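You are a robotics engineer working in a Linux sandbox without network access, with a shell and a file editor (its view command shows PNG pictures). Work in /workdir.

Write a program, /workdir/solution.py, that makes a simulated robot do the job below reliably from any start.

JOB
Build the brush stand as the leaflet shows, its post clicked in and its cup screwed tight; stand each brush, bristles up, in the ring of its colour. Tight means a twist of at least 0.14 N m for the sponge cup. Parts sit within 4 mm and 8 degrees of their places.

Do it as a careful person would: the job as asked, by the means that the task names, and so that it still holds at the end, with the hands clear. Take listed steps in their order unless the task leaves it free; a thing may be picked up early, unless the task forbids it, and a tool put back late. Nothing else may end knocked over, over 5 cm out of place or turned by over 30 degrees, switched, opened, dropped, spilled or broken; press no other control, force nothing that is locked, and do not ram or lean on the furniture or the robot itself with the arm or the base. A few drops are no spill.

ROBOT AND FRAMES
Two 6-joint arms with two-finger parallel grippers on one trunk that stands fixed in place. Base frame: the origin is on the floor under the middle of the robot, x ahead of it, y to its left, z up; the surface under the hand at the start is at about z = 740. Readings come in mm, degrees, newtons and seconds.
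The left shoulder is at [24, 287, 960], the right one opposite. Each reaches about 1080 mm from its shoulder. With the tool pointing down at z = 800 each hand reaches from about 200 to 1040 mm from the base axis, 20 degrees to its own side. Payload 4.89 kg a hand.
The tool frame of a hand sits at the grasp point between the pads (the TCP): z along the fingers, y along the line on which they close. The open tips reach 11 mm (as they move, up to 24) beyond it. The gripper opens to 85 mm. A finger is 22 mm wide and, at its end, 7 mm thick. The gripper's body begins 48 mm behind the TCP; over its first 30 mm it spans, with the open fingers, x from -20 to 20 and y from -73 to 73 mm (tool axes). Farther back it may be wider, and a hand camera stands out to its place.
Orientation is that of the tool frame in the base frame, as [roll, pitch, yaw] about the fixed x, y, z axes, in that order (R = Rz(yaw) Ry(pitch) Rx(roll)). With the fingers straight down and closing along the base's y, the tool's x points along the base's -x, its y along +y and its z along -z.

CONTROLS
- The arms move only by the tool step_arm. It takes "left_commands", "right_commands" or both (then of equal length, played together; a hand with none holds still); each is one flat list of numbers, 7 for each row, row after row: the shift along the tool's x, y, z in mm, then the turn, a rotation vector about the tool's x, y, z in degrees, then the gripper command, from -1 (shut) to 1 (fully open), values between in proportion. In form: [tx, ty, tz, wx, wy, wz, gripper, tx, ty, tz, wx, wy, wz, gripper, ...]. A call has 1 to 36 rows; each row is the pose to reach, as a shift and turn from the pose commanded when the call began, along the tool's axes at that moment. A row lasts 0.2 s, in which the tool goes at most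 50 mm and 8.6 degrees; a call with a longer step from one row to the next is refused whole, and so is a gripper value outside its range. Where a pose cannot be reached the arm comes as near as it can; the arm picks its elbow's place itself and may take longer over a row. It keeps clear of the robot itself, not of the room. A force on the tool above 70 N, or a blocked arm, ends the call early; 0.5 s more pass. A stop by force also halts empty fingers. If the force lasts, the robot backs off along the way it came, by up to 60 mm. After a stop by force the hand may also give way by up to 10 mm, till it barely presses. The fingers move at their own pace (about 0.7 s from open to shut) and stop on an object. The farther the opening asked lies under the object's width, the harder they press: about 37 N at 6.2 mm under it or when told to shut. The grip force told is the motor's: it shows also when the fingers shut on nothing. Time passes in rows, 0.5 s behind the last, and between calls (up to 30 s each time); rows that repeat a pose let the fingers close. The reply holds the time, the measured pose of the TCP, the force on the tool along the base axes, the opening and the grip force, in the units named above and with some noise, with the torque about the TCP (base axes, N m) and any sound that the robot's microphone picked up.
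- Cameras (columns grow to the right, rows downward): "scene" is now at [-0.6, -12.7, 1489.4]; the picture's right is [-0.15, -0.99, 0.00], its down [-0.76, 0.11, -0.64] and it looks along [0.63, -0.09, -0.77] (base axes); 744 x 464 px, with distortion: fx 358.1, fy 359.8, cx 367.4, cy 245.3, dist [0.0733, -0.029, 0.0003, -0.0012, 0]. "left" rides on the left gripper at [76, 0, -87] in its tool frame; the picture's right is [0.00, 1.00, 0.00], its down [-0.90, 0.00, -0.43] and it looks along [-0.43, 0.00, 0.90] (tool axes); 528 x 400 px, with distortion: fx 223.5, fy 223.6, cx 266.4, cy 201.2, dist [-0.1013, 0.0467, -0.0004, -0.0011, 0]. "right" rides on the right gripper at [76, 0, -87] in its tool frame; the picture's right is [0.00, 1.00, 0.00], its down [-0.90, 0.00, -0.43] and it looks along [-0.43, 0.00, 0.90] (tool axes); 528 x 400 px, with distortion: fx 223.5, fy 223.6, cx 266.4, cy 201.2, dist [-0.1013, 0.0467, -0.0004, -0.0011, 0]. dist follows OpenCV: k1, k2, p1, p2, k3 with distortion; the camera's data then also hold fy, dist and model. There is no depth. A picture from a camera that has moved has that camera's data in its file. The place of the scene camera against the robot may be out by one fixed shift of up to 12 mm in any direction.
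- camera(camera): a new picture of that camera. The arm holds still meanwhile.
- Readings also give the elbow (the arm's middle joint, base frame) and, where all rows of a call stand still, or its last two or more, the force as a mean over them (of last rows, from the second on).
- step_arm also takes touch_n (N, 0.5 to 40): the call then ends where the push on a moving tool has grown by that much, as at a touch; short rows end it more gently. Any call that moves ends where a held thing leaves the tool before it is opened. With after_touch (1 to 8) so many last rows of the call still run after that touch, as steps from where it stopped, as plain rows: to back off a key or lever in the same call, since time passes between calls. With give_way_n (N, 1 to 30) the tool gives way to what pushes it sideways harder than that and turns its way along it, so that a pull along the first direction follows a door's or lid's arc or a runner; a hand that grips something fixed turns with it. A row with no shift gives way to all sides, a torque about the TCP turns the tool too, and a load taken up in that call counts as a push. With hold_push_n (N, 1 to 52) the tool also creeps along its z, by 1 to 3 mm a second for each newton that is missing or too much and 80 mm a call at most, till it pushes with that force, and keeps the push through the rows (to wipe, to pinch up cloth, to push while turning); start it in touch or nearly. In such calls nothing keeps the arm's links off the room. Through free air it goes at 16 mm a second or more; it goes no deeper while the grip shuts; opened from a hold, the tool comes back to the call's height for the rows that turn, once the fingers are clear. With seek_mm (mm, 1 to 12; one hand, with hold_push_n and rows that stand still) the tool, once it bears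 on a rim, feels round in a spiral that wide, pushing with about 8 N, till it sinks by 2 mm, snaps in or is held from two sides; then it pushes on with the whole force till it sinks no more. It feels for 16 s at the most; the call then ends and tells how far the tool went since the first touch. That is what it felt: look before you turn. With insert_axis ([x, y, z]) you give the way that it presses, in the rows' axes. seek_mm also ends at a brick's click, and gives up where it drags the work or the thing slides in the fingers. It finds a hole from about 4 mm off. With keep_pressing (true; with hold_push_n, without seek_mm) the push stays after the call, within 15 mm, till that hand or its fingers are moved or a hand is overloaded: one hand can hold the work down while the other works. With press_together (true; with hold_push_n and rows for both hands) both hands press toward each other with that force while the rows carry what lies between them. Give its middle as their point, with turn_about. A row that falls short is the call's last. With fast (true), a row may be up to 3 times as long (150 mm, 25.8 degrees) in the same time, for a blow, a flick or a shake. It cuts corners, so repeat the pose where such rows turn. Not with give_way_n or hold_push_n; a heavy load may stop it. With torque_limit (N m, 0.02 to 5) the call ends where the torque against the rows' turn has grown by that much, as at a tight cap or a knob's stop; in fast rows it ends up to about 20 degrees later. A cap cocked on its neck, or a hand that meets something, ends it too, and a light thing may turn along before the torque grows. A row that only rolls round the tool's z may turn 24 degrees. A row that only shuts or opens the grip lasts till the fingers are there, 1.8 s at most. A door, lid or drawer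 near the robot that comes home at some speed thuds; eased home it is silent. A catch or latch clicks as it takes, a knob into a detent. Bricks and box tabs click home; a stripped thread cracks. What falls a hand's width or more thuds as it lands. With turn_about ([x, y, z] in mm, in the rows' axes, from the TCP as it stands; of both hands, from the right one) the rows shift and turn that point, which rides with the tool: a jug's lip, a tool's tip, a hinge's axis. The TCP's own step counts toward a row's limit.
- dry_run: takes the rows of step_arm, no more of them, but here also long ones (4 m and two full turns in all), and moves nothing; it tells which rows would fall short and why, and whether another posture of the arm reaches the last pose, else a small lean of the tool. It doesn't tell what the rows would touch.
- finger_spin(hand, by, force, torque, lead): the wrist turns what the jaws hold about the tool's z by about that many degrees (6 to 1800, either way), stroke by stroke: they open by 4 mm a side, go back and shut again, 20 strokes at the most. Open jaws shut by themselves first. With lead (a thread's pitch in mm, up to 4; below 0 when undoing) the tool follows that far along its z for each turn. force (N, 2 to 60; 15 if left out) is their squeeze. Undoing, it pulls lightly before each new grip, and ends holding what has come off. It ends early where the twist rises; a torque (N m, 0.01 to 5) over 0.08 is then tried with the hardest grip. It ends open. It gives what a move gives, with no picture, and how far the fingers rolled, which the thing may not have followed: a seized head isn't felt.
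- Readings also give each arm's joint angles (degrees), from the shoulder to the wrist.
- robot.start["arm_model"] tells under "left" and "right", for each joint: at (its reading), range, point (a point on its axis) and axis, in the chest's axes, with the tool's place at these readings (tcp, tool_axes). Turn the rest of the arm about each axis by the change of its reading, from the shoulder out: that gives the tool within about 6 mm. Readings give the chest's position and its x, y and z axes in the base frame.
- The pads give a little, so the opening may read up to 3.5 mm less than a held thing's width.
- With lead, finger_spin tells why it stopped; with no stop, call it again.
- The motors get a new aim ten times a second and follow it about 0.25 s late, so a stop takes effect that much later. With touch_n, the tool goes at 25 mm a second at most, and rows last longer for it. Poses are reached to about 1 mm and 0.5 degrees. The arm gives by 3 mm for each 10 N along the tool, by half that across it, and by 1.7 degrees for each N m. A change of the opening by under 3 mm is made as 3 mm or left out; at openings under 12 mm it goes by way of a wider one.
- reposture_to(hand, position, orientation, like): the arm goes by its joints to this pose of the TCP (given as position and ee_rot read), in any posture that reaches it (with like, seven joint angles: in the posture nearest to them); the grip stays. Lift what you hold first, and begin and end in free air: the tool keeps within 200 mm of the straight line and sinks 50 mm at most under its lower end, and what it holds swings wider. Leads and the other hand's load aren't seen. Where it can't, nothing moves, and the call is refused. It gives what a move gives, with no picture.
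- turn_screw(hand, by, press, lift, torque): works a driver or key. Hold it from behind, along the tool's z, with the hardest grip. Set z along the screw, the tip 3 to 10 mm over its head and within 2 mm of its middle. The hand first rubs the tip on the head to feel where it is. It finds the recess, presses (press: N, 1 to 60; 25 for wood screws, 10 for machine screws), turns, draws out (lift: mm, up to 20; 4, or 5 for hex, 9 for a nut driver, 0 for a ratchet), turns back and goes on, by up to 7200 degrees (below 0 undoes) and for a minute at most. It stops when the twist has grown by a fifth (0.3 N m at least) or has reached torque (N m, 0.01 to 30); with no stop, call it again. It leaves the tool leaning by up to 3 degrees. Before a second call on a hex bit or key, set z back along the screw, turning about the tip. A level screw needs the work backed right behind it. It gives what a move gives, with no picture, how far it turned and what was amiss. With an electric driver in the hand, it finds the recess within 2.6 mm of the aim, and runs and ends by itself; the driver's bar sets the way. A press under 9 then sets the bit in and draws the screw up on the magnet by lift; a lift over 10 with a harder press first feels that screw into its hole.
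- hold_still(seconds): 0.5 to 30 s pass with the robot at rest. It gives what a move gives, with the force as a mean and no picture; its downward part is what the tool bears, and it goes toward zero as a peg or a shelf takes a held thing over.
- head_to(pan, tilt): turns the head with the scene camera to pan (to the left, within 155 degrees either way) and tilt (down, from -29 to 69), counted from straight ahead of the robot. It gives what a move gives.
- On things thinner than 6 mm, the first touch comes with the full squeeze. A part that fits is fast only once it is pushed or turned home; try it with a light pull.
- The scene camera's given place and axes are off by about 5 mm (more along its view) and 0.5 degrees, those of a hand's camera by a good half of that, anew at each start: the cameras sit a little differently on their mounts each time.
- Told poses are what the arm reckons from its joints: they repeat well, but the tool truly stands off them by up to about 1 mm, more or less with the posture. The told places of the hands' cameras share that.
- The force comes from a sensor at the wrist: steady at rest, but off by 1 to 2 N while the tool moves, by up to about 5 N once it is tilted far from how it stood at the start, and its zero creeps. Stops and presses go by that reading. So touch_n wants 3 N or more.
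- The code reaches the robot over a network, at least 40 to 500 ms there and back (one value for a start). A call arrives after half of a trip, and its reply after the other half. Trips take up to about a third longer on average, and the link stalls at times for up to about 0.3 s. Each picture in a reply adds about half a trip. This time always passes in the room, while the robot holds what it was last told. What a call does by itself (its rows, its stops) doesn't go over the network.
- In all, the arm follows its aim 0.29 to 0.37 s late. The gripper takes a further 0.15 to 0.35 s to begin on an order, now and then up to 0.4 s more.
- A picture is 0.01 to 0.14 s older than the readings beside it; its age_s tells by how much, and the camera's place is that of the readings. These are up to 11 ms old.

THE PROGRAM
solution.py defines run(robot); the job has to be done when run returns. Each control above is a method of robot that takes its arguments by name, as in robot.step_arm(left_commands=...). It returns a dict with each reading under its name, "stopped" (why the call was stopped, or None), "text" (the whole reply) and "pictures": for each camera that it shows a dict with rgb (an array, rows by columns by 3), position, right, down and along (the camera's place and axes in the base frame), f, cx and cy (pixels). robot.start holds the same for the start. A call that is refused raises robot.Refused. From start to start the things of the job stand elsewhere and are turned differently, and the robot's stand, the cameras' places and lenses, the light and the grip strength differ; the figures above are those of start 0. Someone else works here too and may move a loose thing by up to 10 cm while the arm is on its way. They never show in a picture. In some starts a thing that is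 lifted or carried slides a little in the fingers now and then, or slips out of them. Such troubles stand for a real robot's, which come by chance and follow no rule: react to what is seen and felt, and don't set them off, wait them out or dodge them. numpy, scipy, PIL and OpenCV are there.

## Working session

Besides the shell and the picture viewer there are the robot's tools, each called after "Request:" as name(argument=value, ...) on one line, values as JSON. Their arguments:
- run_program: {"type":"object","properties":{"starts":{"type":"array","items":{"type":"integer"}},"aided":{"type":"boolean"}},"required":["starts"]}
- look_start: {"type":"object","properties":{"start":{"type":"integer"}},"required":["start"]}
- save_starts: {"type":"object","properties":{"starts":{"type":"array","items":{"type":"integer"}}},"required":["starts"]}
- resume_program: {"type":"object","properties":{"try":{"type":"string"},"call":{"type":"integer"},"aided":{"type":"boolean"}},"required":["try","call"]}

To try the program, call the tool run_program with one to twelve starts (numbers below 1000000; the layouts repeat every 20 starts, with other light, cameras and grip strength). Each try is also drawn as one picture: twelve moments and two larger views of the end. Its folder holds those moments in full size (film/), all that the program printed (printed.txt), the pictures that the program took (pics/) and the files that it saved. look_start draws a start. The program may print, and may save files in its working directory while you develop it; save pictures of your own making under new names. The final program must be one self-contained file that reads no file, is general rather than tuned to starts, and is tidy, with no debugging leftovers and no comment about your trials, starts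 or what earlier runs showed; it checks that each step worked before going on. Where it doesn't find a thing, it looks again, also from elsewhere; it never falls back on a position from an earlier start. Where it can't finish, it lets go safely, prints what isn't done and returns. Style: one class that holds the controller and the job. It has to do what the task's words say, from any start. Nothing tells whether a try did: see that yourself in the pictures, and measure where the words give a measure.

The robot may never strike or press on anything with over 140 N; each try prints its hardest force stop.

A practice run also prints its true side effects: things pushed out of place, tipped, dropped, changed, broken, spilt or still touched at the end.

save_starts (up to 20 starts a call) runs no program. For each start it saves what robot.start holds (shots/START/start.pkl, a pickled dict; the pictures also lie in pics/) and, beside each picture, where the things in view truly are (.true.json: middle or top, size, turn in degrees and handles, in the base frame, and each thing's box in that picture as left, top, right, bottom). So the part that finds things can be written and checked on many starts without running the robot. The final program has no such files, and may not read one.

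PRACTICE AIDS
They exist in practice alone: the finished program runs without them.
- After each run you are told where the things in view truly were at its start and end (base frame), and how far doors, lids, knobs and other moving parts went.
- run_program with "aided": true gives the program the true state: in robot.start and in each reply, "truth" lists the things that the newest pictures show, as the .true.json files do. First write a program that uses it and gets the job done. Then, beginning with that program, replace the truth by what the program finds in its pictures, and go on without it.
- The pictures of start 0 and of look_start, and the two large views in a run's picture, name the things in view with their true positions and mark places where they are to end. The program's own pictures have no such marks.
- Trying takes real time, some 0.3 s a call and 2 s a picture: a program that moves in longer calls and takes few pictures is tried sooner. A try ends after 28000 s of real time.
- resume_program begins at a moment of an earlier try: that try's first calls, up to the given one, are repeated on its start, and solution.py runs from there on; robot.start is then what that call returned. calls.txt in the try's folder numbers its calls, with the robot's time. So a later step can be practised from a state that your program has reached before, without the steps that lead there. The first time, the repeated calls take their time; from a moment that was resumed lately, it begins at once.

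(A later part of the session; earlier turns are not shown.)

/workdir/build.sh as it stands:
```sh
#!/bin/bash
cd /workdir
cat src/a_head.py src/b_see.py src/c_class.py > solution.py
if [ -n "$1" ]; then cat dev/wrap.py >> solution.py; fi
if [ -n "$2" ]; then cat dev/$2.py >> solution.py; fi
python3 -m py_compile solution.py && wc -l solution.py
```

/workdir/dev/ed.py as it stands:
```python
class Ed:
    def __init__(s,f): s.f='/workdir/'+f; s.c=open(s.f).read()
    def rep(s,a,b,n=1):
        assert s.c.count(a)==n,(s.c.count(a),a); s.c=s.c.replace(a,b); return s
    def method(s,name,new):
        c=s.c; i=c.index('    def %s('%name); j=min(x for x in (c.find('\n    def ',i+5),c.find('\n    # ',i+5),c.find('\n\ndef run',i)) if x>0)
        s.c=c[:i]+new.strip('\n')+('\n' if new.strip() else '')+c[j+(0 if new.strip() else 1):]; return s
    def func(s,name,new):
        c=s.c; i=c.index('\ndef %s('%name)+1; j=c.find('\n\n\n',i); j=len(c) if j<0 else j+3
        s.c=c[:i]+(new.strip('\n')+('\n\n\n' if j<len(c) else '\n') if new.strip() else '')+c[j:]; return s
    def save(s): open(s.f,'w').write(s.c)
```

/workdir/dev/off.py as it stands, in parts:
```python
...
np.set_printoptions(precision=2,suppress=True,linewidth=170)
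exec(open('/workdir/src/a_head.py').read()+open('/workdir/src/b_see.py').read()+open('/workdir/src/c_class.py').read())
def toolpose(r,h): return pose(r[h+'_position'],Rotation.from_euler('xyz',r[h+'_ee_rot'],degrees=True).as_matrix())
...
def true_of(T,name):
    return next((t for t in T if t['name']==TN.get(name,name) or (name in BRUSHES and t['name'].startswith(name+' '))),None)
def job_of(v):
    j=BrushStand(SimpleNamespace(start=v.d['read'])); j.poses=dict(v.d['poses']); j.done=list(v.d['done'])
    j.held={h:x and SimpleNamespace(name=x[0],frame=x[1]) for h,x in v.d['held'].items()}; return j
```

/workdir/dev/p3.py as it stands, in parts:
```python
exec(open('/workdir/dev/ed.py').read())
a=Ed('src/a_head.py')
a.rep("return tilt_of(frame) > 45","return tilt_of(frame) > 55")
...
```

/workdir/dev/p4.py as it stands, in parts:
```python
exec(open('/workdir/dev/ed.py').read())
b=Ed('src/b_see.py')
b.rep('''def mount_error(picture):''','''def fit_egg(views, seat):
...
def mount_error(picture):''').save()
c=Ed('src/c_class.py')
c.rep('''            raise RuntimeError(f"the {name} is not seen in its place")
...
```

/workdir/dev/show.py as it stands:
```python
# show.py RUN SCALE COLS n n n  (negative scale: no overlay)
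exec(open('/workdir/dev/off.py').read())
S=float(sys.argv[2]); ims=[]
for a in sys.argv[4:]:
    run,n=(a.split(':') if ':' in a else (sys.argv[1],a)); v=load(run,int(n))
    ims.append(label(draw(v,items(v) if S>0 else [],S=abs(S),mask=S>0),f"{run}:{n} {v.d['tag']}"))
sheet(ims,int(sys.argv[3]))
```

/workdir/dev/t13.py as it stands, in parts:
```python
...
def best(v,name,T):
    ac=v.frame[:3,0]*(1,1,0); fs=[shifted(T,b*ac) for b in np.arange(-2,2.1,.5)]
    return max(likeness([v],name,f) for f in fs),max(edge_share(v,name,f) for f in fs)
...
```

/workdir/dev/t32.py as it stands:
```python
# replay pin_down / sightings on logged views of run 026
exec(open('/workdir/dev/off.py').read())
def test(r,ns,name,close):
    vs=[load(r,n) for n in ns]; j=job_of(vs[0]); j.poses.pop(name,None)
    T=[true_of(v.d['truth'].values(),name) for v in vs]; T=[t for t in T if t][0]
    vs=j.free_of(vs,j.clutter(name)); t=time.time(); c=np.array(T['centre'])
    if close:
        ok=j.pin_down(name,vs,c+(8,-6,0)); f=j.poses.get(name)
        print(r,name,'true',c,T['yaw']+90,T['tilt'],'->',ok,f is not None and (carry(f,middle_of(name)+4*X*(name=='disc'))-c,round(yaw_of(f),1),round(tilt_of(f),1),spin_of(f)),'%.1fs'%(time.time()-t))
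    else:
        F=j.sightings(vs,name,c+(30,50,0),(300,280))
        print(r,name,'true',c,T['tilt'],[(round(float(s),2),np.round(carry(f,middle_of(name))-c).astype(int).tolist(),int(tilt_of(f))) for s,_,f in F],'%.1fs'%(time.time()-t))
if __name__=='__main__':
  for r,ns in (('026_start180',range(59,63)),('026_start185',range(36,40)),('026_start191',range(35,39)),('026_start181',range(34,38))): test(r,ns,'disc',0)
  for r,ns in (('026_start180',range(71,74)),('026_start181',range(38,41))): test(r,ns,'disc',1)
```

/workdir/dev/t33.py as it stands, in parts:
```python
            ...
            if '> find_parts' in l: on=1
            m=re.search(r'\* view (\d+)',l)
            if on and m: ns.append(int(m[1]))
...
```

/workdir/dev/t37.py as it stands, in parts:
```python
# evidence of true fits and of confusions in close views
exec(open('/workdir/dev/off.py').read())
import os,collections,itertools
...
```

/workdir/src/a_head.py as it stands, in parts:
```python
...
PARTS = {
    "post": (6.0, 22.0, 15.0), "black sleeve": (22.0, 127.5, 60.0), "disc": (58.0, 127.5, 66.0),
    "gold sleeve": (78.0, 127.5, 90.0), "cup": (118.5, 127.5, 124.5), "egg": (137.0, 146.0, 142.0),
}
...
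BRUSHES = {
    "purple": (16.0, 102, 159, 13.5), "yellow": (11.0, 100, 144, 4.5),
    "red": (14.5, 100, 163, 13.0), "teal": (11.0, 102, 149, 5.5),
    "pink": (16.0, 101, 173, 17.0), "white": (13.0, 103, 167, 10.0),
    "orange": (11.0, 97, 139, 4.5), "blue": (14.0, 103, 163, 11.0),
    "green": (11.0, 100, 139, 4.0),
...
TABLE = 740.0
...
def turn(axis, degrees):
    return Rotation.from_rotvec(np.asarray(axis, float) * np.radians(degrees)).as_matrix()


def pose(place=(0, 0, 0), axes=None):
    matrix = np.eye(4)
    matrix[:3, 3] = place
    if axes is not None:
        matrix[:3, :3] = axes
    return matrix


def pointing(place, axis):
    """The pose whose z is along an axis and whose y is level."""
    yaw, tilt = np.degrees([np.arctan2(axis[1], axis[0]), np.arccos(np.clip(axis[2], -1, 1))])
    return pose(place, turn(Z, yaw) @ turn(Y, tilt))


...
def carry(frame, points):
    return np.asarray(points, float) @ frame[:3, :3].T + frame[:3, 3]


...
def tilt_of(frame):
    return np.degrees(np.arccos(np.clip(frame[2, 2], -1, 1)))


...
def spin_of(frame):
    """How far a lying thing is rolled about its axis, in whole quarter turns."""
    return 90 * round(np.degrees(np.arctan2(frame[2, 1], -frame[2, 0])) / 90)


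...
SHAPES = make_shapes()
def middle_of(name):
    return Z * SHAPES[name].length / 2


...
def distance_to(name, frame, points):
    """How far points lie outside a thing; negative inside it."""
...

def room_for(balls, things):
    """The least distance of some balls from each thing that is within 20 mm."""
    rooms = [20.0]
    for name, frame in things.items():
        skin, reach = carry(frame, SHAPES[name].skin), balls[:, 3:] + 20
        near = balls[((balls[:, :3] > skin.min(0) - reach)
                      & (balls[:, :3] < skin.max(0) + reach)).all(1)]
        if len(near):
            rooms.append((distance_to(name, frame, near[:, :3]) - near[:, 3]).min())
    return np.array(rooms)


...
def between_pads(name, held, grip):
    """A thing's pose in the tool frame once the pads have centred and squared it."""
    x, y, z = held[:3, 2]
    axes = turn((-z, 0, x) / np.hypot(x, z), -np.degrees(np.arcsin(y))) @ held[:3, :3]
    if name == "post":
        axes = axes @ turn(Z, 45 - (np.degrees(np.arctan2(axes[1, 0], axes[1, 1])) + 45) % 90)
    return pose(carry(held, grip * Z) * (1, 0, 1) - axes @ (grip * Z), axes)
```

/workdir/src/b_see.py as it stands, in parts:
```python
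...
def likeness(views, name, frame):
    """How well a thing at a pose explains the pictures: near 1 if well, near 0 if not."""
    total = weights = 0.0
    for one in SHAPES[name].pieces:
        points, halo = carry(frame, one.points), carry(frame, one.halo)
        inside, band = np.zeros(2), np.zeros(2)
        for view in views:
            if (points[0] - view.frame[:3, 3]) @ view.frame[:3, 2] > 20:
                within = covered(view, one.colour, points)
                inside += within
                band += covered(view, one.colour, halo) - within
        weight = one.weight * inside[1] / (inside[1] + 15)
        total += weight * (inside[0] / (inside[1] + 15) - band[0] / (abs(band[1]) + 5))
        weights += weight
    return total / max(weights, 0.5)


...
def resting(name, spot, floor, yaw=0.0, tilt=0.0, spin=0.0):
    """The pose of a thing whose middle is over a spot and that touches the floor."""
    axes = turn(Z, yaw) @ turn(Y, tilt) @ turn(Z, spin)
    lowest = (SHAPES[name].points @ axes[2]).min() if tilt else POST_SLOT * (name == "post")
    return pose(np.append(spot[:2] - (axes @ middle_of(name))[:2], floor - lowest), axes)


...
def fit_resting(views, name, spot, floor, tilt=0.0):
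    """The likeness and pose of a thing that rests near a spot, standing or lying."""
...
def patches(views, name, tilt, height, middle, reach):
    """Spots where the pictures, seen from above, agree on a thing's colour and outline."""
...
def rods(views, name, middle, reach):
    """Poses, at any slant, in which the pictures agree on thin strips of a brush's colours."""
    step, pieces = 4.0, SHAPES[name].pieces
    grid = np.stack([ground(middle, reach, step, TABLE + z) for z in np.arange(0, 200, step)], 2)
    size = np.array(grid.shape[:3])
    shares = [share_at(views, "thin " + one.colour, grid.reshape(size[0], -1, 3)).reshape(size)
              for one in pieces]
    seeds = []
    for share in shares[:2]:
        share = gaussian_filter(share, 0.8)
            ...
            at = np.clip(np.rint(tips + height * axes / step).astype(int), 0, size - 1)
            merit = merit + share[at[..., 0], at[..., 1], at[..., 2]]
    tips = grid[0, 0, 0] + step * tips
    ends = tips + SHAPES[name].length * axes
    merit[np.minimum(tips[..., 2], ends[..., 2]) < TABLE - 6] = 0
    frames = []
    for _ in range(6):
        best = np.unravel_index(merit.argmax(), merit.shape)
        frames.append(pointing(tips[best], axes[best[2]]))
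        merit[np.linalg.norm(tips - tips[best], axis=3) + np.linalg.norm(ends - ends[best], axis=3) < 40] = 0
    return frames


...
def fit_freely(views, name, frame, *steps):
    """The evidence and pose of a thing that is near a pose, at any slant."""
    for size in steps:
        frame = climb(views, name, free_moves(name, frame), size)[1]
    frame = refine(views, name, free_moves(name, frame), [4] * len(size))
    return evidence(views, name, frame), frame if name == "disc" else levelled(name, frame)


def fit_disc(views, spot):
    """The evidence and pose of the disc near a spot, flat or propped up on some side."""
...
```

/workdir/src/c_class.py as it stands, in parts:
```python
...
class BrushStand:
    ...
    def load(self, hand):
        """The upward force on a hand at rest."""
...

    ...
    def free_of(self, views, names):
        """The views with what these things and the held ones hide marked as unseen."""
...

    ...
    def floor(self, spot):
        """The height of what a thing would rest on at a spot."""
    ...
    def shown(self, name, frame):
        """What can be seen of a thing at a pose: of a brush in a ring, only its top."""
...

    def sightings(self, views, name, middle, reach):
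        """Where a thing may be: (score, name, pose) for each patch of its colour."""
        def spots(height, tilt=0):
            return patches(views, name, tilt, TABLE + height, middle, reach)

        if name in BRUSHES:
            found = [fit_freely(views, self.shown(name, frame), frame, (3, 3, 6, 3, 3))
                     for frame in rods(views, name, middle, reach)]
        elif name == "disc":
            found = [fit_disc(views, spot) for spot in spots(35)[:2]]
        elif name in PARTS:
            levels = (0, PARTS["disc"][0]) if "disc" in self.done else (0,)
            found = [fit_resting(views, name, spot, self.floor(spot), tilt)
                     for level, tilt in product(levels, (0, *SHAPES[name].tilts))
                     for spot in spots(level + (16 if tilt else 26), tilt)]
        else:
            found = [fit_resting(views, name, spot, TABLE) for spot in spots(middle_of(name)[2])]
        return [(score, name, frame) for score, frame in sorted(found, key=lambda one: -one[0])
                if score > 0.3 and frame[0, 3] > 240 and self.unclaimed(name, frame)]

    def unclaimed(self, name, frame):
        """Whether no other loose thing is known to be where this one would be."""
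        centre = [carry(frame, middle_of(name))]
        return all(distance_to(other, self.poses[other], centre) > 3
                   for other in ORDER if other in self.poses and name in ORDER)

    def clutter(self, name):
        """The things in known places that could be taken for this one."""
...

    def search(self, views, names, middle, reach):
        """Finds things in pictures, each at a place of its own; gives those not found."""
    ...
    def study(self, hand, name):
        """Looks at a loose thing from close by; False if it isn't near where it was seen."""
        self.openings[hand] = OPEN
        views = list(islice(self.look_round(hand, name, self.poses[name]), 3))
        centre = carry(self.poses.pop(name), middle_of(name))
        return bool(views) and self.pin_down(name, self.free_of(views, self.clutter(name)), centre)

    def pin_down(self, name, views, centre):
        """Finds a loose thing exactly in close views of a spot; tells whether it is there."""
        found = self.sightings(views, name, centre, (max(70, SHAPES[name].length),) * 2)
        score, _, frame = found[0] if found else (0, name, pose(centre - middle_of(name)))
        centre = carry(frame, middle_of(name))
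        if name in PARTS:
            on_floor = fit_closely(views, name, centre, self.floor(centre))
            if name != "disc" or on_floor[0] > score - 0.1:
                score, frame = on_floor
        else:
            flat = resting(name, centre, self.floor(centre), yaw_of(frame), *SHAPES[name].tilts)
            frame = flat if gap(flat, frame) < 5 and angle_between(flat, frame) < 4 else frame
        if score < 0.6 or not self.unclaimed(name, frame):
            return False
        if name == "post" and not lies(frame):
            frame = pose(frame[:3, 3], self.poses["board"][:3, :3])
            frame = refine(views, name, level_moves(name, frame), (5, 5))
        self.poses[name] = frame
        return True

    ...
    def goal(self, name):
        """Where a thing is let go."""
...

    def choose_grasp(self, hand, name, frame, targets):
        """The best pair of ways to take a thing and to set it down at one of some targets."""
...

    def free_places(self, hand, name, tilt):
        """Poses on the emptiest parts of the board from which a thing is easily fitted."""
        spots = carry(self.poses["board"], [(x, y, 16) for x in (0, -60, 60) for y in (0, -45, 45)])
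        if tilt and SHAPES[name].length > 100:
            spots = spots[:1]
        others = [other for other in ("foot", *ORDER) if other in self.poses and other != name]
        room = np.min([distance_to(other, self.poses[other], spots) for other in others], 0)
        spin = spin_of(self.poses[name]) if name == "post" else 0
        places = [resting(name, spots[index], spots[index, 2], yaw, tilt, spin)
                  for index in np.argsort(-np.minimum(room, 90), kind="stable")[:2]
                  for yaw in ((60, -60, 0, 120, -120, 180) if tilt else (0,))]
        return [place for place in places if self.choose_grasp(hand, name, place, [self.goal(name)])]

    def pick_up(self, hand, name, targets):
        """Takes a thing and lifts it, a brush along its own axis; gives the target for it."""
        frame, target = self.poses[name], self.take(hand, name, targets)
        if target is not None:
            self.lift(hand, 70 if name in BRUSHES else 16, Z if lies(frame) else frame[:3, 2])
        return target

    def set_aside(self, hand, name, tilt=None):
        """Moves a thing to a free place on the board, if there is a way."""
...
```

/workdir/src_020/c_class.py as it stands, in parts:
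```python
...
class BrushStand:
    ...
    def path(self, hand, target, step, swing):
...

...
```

```bash
cd /workdir && cp -r src src_028 && cat > /tmp/p.py <<'EOF'
exec(open('/workdir/dev/ed.py').read())
e=Ed('src/c_class.py')
e.method('sightings','''
    def sightings(self, views, name, middle, reach):
        """Where a thing may be: (score, name, pose) for each patch of its colour."""
        def spots(height, tilt=0):
            return patches(views, name, tilt, TABLE + height, middle, reach)

        if name in BRUSHES:
            found = []
        elif name == "disc":
            found = [fit_disc(views, spot) for spot in spots(35)[:2]]
        elif name in PARTS:
            levels = (0, PARTS["disc"][0]) if "disc" in self.done else (0,)
            found = [fit_resting(views, name, spot, self.floor(spot), tilt)
                     for level, tilt in product(levels, (0, *SHAPES[name].tilts))
                     for spot in spots(level + (16 if tilt else 26), tilt)]
        else:
            found = [fit_resting(views, name, spot, TABLE) for spot in spots(middle_of(name)[2])]
        if name in BRUSHES or name == "post" and name in self.clues:
            found += [fit_freely(views, self.shown(name, frame), frame, (3, 3, 6, 3, 3))
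                      for frame in rods(views, name, middle, reach)]
        return [(score, name, frame) for score, frame in sorted(found, key=lambda one: -one[0])
                if score > 0.3 and frame[0, 3] > 240 and self.unclaimed(name, frame)]
''')
e.method('unclaimed','''
    def unclaimed(self, name, frame):
        """Whether no other loose thing is known to be where this one would be."""
        return not any(overlap(name, frame, other, self.poses[other])
                       for other in ORDER if other in self.poses and name in ORDER)
''')
e.rep('''            if name != "disc" or on_floor[0] > score - 0.1:''','''            if name not in ("disc", "post") or on_floor[0] > score - 0.1:''')
e.rep('''        if score < 0.6 or not self.unclaimed(name, frame):''','''        if score < (0.6 if self.unclaimed(name, frame) else 0.95):''')
e.method('free_places','''
    def free_places(self, hand, name, tilt):
        """Poses on the emptiest parts of the board from which a thing is easily fitted.

        The post may also lie on the foot, which is bare until then."""
        spots = carry(self.poses["board"], [(x, y, 16) for x in (0, -60, 60) for y in (0, -45, 45)])
        spin = 0
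        if name == "post":
            spots, spin = [*spots, carry(self.poses["foot"], 22 * Z)], spin_of(self.poses[name])
        others = [other for other in ORDER if other in self.poses and other != name]

        def room(place):
            skin = carry(place, SHAPES[name].skin)
            return min([70] + [distance_to(one, self.poses[one], skin).min() for one in others])

        places = [resting(name, spot, spot[2], yaw, tilt, spin) for spot in spots
                  for yaw in ((60, -60, 0, 120, -120, 180) if tilt else (0,))]
        places = sorted(places, key=lambda place: -room(place))[:12 if tilt else 2]
        return [place for place in places
                if room(place) > 5 and self.choose_grasp(hand, name, place, [self.goal(name)])]
''')
e.save()
e=Ed('src/a_head.py')
e.rep('''def room_for(balls, things):''','''def overlap(name, frame, other, at):
    """Whether the middle of one of two things lies within the other."""
    return min(distance_to(other, at, carry(frame, [middle_of(name)]))[0],
               distance_to(name, frame, carry(at, [middle_of(other)]))[0]) < 3


def room_for(balls, things):''')
e.rep('''    if name == "post":
        axes = axes @ turn(Z, 45''','''    if name == "post":
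        axes = axes @ turn(Z, 45''')
e.save()
e=Ed('src/b_see.py')
e.rep('''agree on thin strips of a brush's colours."""''','''agree on thin strips of a thing's colours."""''')
e.rep('''        frames.append(pointing(tips[best], axes[best[2]]))
''','''        frames += [pointing(tips[best], axes[best[2]]) @ pose(axes=turn(Z, spin))
                   for spin in ((0, 90) if name == "post" else (0,))]
''')
e.save()
EOF
python3 /tmp/p.py && grep -n -v '^ *[0-9.]* *\. ' runs/028_start233/log.txt | cut -c1-210 | sed -n '/DROP/,$p' | head -70
```

```text
115:  80.0    DROP post tip at [599.  104.7 807. ]
117:  82.2   ! insert RuntimeError('the post left the fingers')
118:  82.2  ! install RuntimeError('the post left the fingers')
119:  82.2  > recover left post False
125:  92.8   > find_stand right
128:  98.5    * view 17 right
130: 101.8    * view 18 right
131: 101.8    > locate foot
132: 101.8    < locate  cpu 0.4 foot [625.9 -49.1 751. ] yaw 0.1 tilt 0.0 | err [-0.1  0.9  0. ] yaw 0.0 tilt 0
133: 101.8   < find_stand  cpu 0.5 foot [625.9 -49.1 751. ] yaw 0.1 tilt 0.0 | err [-0.1  0.9  0. ] yaw 0.0 tilt 0
137: 109.0   > find_parts left
140: 114.2    * view 19 left
142: 116.4    * view 20 left
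144: 119.0    * view 21 left
146: 121.2    * view 22 left
147: 121.2    > locate board
148: 121.2    < locate  cpu 0.2 board [622.8 177.2 748. ] yaw -4.7 tilt 0.0 | err [-3.2  0.2  0. ] yaw -5.0 tilt 0
149: 121.2    > search ['disc']
150: 121.2     > sightings disc
151: 121.2        [(1.36, [671, 173, 765], 0)]
152: 121.2    < search [] cpu 1.8 disc [675.4 172.7 765.4] yaw -4.8 tilt 0.7 | err [-2.6 -0.3 -0.6] yaw -5.0 tilt 0
153: 121.2    > search ['post', 'black sleeve', 'gold sleeve', 'cup', 'egg']
154: 121.2     > sightings post
155: 121.2        []
156: 121.2     > sightings black sleeve
157: 121.2        [(0.75, [481, 327, 754], 89), (0.5, [312, 0, 754], 89), (0.47, [482, 322, 758], 0), (0.35, [320, -4, 758], 0), (0.35, [851, -117, 758], 0)]
158: 121.2     > sightings gold sleeve
159: 121.2        [(0.59, [561, 112, 776], 0), (0.5, [547, 179, 770], 89), (0.46, [535, 179, 776], 0), (0.42, [561, 111, 770], 89)]
160: 121.2     > sightings cup
161: 121.2        [(0.85, [541, 179, 770], 0), (0.69, [544, 178, 774], 69), (0.43, [557, 113, 774], 69), (0.42, [562, 112, 770], 0)]
162: 121.2     > sightings egg
163: 121.2        [(0.9, [503, 117, 783], 0), (0.78, [502, 110, 773], 114), (0.76, [503, 110, 775], 95), (0.74, [503, 111, 777], 77)]
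164: 121.2    < search ['post'] cpu 3.7 
165:            black sleeve [480.7 326.7 753.5] yaw 120.2 tilt 90.0 | err [-2.3  0.7 -0.5] yaw 122.0 tilt 90 
166:            gold sleeve [561.3 112.5 776. ] yaw -0.0 tilt 0.0 | err [-2.7  0.5  0. ] yaw -5.0 tilt 0 
167:            cup [540.5 178.9 769.5] yaw -0.0 tilt 0.0 | err [-2.5 -0.1  0.5] yaw -5.0 tilt 0 
168:            egg [503.  116.8 783. ] yaw -0.0 tilt 0.0 | err [-3.  -0.2  0. ] yaw -5.0 tilt 0
169: 121.2   < find_parts  cpu 5.9
170: 121.2   * view 23 left
171: 121.2   > unseen left ['post']
174: 132.0    * view 24 left
176: 135.4    * view 25 left
178: 138.8    * view 26 left
179: 138.8     score [('post', 0.0)]
180: 138.8   < unseen ['post'] cpu 0.3
181: 138.8  < recover  cpu 6.8
182: 138.8  > install left post
183: 138.8   > fetch left post
184: 138.8    > find left post
187: 143.8     * view 27 left
189: 146.0     * view 28 left
191: 148.5     * view 29 left
193: 150.7     * view 30 left
194: 150.7     > sightings post
195: 150.7        [(0.31, [597, 67, 744], 89), (0.31, [597, 65, 744], 89)]
196: 150.7     > study left post
199: 157.3      * view 31 left
201: 159.9      * view 32 left
203: 162.4      * view 33 left
204: 162.4      > pin_down post
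205: 162.4       > sightings post
206: 162.4          []
207: 162.4      < pin_down False cpu 2.3
208: 162.4     < study False cpu 2.5
209: 162.4     > study left post
211: 168.1      * view 34 left
213: 170.7      * view 35 left
217: 177.2      * view 36 left
218: 177.2      > pin_down post
219: 177.2       > sightings post
```

```bash
cd /workdir && sed -i "s/j=job_of(vs\[0\]); j.poses.pop(name,None)/j=job_of(vs[0]); j.poses.pop(name,None); j.clues[name]=pose()/" dev/t32.py && cat > dev/t38.py <<'EOF'
__name__='x'
exec(open('/workdir/dev/t32.py').read())
test('028_start233',range(19,23),'post',0)
test('028_start233',range(27,31),'post',0)
test('028_start233',range(31,34),'post',1)
test('028_start233',range(34,37),'post',1)
test('028_start220',range(19,23),'post',0)
test('028_start220',range(23,26),'post',1)
test('028_start220',range(41,44),'post',1)
EOF
python3 dev/t38.py; grep -n 'pin_down post' -B6 runs/028_start235/log.txt runs/028_start203/log.txt runs/028_start206/log.txt runs/028_start211/log.txt runs/028_start221/log.txt runs/028_start230/log.txt | grep view | awk '{print $1,$5,$6}' | tr '\n' ' ' | cut -c1-1500
```

```text
028_start233 post true [593.  49. 768.] 86 [(1.13, [-2, 0, -1], 85), (1.11, [-2, 0, 0], 85), (1.11, [-2, 0, 0], 85), (1.05, [-2, 14, -2], 93), (1.05, [-2, 14, -2], 93), (0.57, [-1, -2, -3], 83), (0.57, [0, 14, -5], 93), (0.53, [-1, -1, -2], 84), (0.48, [-2, 12, -1], 88), (0.44, [350, -42, 65], 100), (0.41, [-3, 12, -1], 84), (0.38, [360, -43, 61], 96)] 4.8s
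028_start233 post true [593.  49. 768.] 86 [(1.29, [-2, 0, 0], 85), (1.28, [-2, 0, 0], 84), (1.25, [-2, 15, -2], 94), (1.21, [-2, 0, 0], 85), (1.2, [-2, 14, -2], 93), (1.2, [-2, 0, 0], 85), (0.77, [-4, 1, 3], 84), (0.77, [-4, 0, 3], 84), (0.76, [-4, 0, 3], 84), (0.68, [-2, 16, -1], 97), (0.64, [-3, 15, 1], 95), (0.46, [-2, 27, -2], 75), (0.31, [4, 18, -24], 89), (0.31, [4, 16, -24], 89)] 4.9s
028_start233 post true [593.  49. 768.] 20.0 86 -> True (array([-72.16, 163.9 ,   0.26]), np.float64(114.1), np.float64(112.4), 0) 4.4s
028_start233 post true [593.  49. 768.] 20.0 86 -> False False 4.3s
028_start220 post true [533. 111. 760.] 90 [(0.48, [246, -92, 130], 123), (0.46, [271, -97, 112], 123), (0.46, [298, -101, 99], 120), (0.44, [251, -95, 125], 56), (0.42, [263, -96, 117], 60), (0.42, [292, -104, 97], 60), (0.42, [272, -98, 113], 58), (0.41, [290, -105, 98], 56), (0.4, [295, -100, 94], 119), (0.39, [270, -94, 111], 119), (0.39, [272, -97, 108], 60), (0.37, [245, -90, 124], 122)] 4.3s
028_start220 post true [533. 111. 760.] -76.0 90 -> True (array([-0.57,  0.11,  0.12]), np.float64(-76.5), np.float64(89.9), 0) 4.6s
028_start220 post true [533. 111. 760.] -76.0 90 -> False False 4.6s
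runs/028_start235/log.txt-81- 11 left runs/028_start235/log.txt-83- 12 left runs/028_start235/log.txt-85- 13 left runs/028_start235/log.txt-175- 23 left runs/028_start235/log.txt-177- 24 left runs/028_start235/log.txt-180- 25 left runs/028_start235/log.txt-193- 26 left runs/028_start235/log.txt-195- 27 left runs/028_start235/log.txt-197- 28 left runs/028_start235/log.txt-322- 39 left runs/028_start235/log.txt-325- 40 left runs/028_start235/log.txt-327- 41 left runs/028_start235/log.txt-339- 42 left runs/028_start235/log.txt-342- 43 left runs/028_start235/log.txt-344- 44 left runs/028_start235/log.txt-453- 55 left runs/028_start235/log.txt-455- 56 left runs/028_start235/log.txt-457- 57 left runs/028_start235/log.txt-551- 64 left runs/028_start235/log.txt-553- 65 left runs/028_start235/log.txt-555- 66 left runs/028_start235/log.txt-567- 67 left runs/028_start235/log.txt-569- 68 left runs/028_start235/log.txt-571- 69 left runs/028_start235/log.txt-622- 70 right runs/028_start235/log.txt-624- 71 right runs/028_start235/log.txt-626- 72 right runs/028_start235/log.txt-714- 77 right runs/028_start235/log.txt-716- 78 right runs/028_start235/log.txt-718- 79 right runs/028_start235/log.txt-730- 80 right runs/028_start235/log.txt-732- 81 right runs/028_start235/log.txt-734- 82 right runs/028_start235/log.txt-822- 87 right runs/028_start235/log.txt-824- 88 right runs/028_start235/log.txt-826- 89 right runs/028_start235/log.txt-838- 90 right runs/028_start235/log.txt-840- 91 right runs/02
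```

```bash
cd /workdir && python3 dev/show.py 028_start233 1 3 31 32 33 34 35 36
```

```text
(no output)
```

View /workdir/pics/a.png

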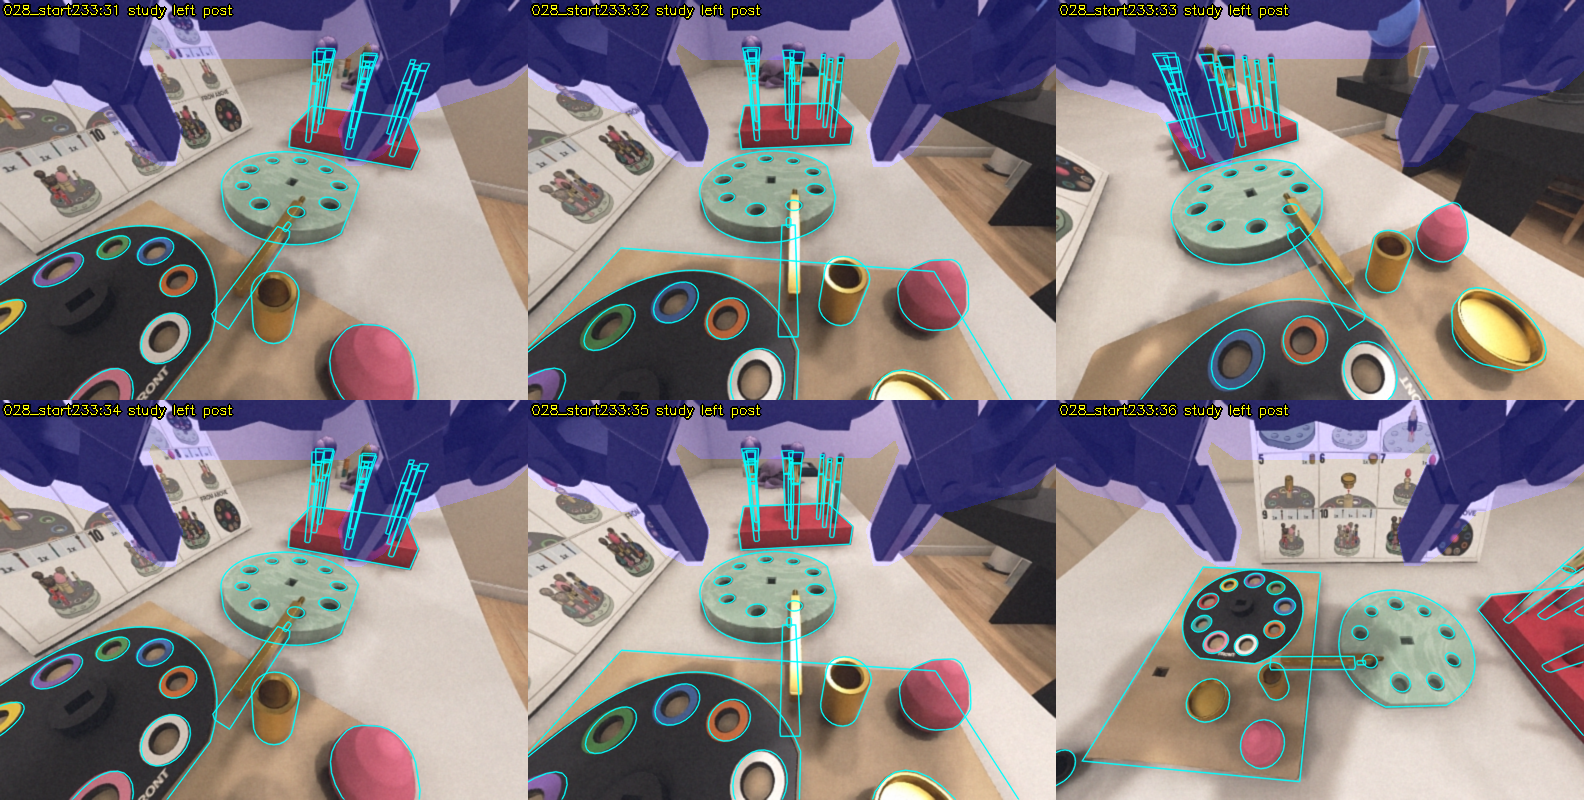

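```bash
cd /workdir && cat > dev/t39.py <<'EOF'
__name__='x'
exec(open('/workdir/dev/t32.py').read())
r='028_start233'
vs=[load(r,n) for n in range(27,31)]; j=job_of(vs[0]); j.poses.pop('post',None); j.clues['post']=pose()
F=j.sightings(j.free_of(vs,j.clutter('post')),'post',np.array([600,100,760]),(300,280))
for ns in (range(31,34),range(34,37)):
    vs=[load(r,n) for n in ns]; j=job_of(vs[0]); j.poses.pop('post',None); j.clues['post']=pose()
    vs=j.free_of(vs,j.clutter('post'))
    for s,_,f in F[:3]:
        e,g=fit_freely(vs,'post',f,(3,3,6,3,3)); print(round(s,2),'->',round(e,2),round(likeness(vs,'post',g),2),carry(g,middle_of('post')),tilt_of(g),spin_of(g))
    print([(round(float(s),2),np.round(carry(f,middle_of('post'))).astype(int).tolist(),int(tilt_of(f))) for s,_,f in j.sightings(vs,'post',np.array([593,49,760]),(121,121))])
EOF
python3 dev/t39.py
```

```text
1.29 -> 1.15 0.58 [591.78  48.42 766.75] 86.11474707773338 90
1.28 -> 1.15 0.58 [591.78  48.43 766.76] 86.11720690897823 90
1.23 -> 1.04 0.49 [592.03  62.42 765.94] 93.74539391209693 90
[(0.35, [536, 217, 781], 81)]
1.29 -> 1.23 0.54 [591.6   48.82 766.91] 86.07337872754734 90
1.28 -> 1.23 0.54 [591.61  48.84 766.86] 86.14681690463213 90
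1.23 -> 1.09 0.43 [591.85  62.7  766.03] 94.47479181867746 90
[(0.51, [546, 210, 794], 77), (0.44, [687, 34, 993], 4), (0.38, [601, 42, 744], 89), (0.35, [601, 56, 744], 89), (0.34, [766, 33, 927], 88), (0.31, [545, 215, 789], 100)]
```

```bash
cd /workdir && cat > /tmp/p.py <<'EOF'
exec(open('/workdir/dev/ed.py').read())
e=Ed('src/c_class.py')
e.rep('''    def sightings(self, views, name, middle, reach):''','''    def sightings(self, views, name, middle, reach, guesses=()):''')
e.rep('''            found += [fit_freely(views, self.shown(name, frame), frame, (3, 3, 6, 3, 3))
                      for frame in rods(views, name, middle, reach)]
''','''            slanted = [fit_freely(views, self.shown(name, frame), frame, (3, 3, 6, 3, 3))
                       for frame in (*guesses, *rods(views, name, middle, reach))]
            found += [fit for fit in slanted if name in BRUSHES or fit[0] > 0.9]
''')
e.rep('''        centre = carry(self.poses.pop(name), middle_of(name))
        return bool(views) and self.pin_down(name, self.free_of(views, self.clutter(name)), centre)
''','''        rough = self.poses.pop(name)
        return bool(views) and self.pin_down(name, self.free_of(views, self.clutter(name)), rough)
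''')
e.rep('''    def pin_down(self, name, views, centre):
        """Finds a loose thing exactly in close views of a spot; tells whether it is there."""
        found = self.sightings(views, name, centre, (max(70, SHAPES[name].length),) * 2)
        score, _, frame = found[0] if found else (0, name, pose(centre - middle_of(name)))
''','''    def pin_down(self, name, views, rough):
        """Finds a loose thing exactly in close views of its rough pose; False if it isn't there."""
        reach = (max(70, SHAPES[name].length),) * 2
        found = self.sightings(views, name, carry(rough, middle_of(name)), reach, [rough])
        score, _, frame = found[0] if found else (0, name, rough)
''')
e.save()
EOF
python3 /tmp/p.py && cat > dev/t40.py <<'EOF'
# replay all logged studies with the present code: score and error
import re,os
exec(open('/workdir/dev/off.py').read().replace("+open('/workdir/src/c_class.py').read())","+open('/workdir/src/c_class.py').read().replace('        if score < (0.6 if','        self.sc=(score,frame,self.unclaimed(name,frame))\\n        if score < (0.6 if'))"))
runs=sorted(sum([glob.glob('/workdir/runs/%s_start*'%r) for r in sys.argv[2:]],[]))[int(sys.argv[1])::2]
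for R in runs:
    r=os.path.basename(R); cur=None; dropped=set(); cnt={}
    for l in open(R+'/log.txt'):
        m=re.search(r'DROP (\w+( sleeve)?)',l)
        if m: dropped.add(m[1])
        m=re.search(r'> study \w+ (.*)',l)
        if m: cur=(m[1].strip(),[])
        m=re.search(r'\* view (\d+)',l)
        if m and cur: cur[1].append(int(m[1]))
        if '< study' in l and cur:
            name,ns=cur; cur=None; cnt[name]=cnt.get(name,0)+1
            if not ns or cnt[name]>3 or not dropped: continue
            vs=[load(r,n) for n in ns]; j=job_of(vs[0]); rough=j.poses.pop(name)
            if name in dropped: j.clues[name]=rough
            T=[true_of(v.d['truth'].values(),name) for v in vs]; T=[t for t in T if t]
            ok=j.pin_down(name,j.free_of(vs,j.clutter(name)),rough); s,f,un=j.sc
            c=carry(f,middle_of(name)+4*X*(name=='disc'))
            print(r,ns[0],name.replace(' ','_'),'D' if name in dropped else '-',ok,un,'%.2f'%s,'err %.1f'%np.linalg.norm(c-T[0]['centre']) if T else 'err 999','tilt %.0f'%tilt_of(f),T and T[0]['tilt'],'was',l.split()[3],flush=True)
EOF
export OMP_NUM_THREADS=1; (timeout 570 python3 dev/t40.py 0 026 027 028 025 > /tmp/o0.txt 2>&1 &) ; timeout 570 python3 dev/t40.py 1 026 027 028 025 > /tmp/o1.txt 2>&1; wc -l /tmp/o?.txt
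```

```text
  110 /tmp/o0.txt
  109 /tmp/o1.txt
  219 total
```

```bash
cd /workdir && cat /tmp/o0.txt /tmp/o1.txt | awk '$7<1.0 || $9>5 || $5!="True"' | sort -k7 -n | cut -c1-120
```

```text
026_start191 102 disc D False True -0.08 err 483.3 tilt 0 3 was False
025_start162 184 yellow - False True 0.00 err 180.0 tilt 55 2 was False
025_start162 187 yellow - False True 0.00 err 180.1 tilt 55 2 was False
025_start166 211 yellow - False True 0.00 err 189.7 tilt 127 0 was False
025_start166 214 yellow - False True 0.00 err 169.2 tilt 54 0 was False
025_start166 217 yellow - False True 0.00 err 180.7 tilt 126 0 was False
025_start171 389 red - False True 0.00 err 62.7 tilt 93 87 was False
025_start171 77 purple D False True 0.00 err 31.3 tilt 22 34 was False
025_start171 95 purple D False True 0.00 err 107.8 tilt 21 34 was False
025_start172 209 yellow D False True 0.00 err 232.2 tilt 56 0 was False
025_start172 212 yellow D False True 0.00 err 294.4 tilt 120 0 was False
026_start181 135 cup D False True 0.01 err 505.0 tilt 0 0 was False
026_start182 84 egg D False True 0.19 err 342.1 tilt 114 91 was False
027_start185 77 egg - False True 0.20 err 928.8 tilt 77 113 was False
026_start182 87 egg D False True 0.22 err 373.2 tilt 116 91 was False
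025_start171 88 purple D False True 0.33 err 30.7 tilt 100 34 was False
025_start163 174 yellow - False True 0.34 err 216.7 tilt 41 0 was False
025_start172 214 yellow D False True 0.34 err 287.8 tilt 32 0 was False
027_start187 63 gold_sleeve D False True 0.34 err 56.4 tilt 0 0 was False
027_start185 83 egg - False True 0.38 err 886.7 tilt 96 113 was False
025_start172 89 purple D False True 0.41 err 3.3 tilt 80 88 was False
025_start172 93 purple D False True 0.42 err 3.2 tilt 79 88 was False
027_start185 80 egg - False True 0.42 err 890.1 tilt 0 113 was False
025_start172 91 purple D False True 0.48 err 9.3 tilt 75 88 was False
027_start187 74 gold_sleeve D False True 0.49 err 57.0 tilt 0 0 was False
027_start189 77 cup D False True 0.56 err 1.8 tilt 80 80 was False
027_start189 88 cup D False True 0.58 err 1.6 tilt 80 80 was False
025_start162 190 yellow - True True 0.62 err 42.5 tilt 18 2 was True
025_start171 388 red - True True 0.62 err 64.8 tilt 61 87 was False
025_start171 287 green - True True 0.66 err 3.1 tilt 1 0 was True
025_start162 80 purple D True True 0.67 err 3.2 tilt 88 88 was True
025_start171 391 red - True True 0.69 err 20.4 tilt 129 87 was True
025_start162 77 purple D True True 0.71 err 3.1 tilt 88 88 was True
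028_start233 34 post D True True 0.72 err 22.3 tilt 86 86 was True
025_start171 258 green - True True 0.78 err 2.9 tilt 0 0 was True
025_start167 104 pink D True True 0.86 err 3.0 tilt 100 99 was True
025_start167 102 pink D True True 0.89 err 3.0 tilt 100 99 was True
025_start162 86 purple D True True 0.96 err 1.7 tilt 88 88 was True
028_start220 23 post D True False 0.96 err 0.6 tilt 90 90 was False
025_start166 92 red D True True 0.99 err 5.5 tilt 88 88 was True
025_start162 143 red D True True 1.30 err 10.4 tilt 89 88 was True
028_start233 31 post D True True 16.77 err 164.2 tilt 61 86 was False
```

```bash
cd /workdir && cat > /tmp/p.py <<'EOF'
exec(open('/workdir/dev/ed.py').read())
e=Ed('src/b_see.py')
e.rep('''        total += weight * (inside[0] / (inside[1] + 15) - band[0] / (abs(band[1]) + 5))
''','''        total += weight * (inside[0] / (inside[1] + 15) - max(band[0], 0) / (abs(band[1]) + 5))
''')
e.save()
EOF
python3 /tmp/p.py; sed 's/if not ns or cnt\[name\]>3 or not dropped: continue/if not ns or cnt[name]>1 or dropped: continue/' dev/t40.py > dev/t41.py
export OMP_NUM_THREADS=1; (timeout 570 python3 dev/t41.py 0 023 026 027 028 025 > /tmp/o0.txt 2>&1 &) ; timeout 570 python3 dev/t41.py 1 023 026 027 028 025 > /tmp/o1.txt 2>&1; sleep 5; cat /tmp/o?.txt | awk '{n[$3]++; if(!($3 in m)||$7<m[$3])m[$3]=$7; if($9>e[$3])e[$3]=$9} END{for(k in n)print k,n[k],"min",m[k],"maxerr",e[k]}'; cat /tmp/o?.txt | awk '$7<1.0 || $9>4 || $5!="True"' | sort -k7 -n | head -20
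```

```text
gold_sleeve 22 min 1.03 maxerr 1.8
egg 17 min 1.19 maxerr 2.5
cup 21 min 1.09 maxerr 2.9
disc 28 min 1.08 maxerr 2.2
post 50 min 0.93 maxerr 2.3
green 1 min 1.22 maxerr 1.5
black_sleeve 37 min 1.30 maxerr 2.0
023_start134 11 post - True True 0.93 err 0.7 tilt 0 0 was True
026_start194 11 post - True True 0.93 err 1.4 tilt 0 0 was True
```

```bash
cd /workdir && sed -i 's/else 0.95):/else 0.9):/' src/c_class.py && ./build.sh dev
```

```text
1900 solution.py
```

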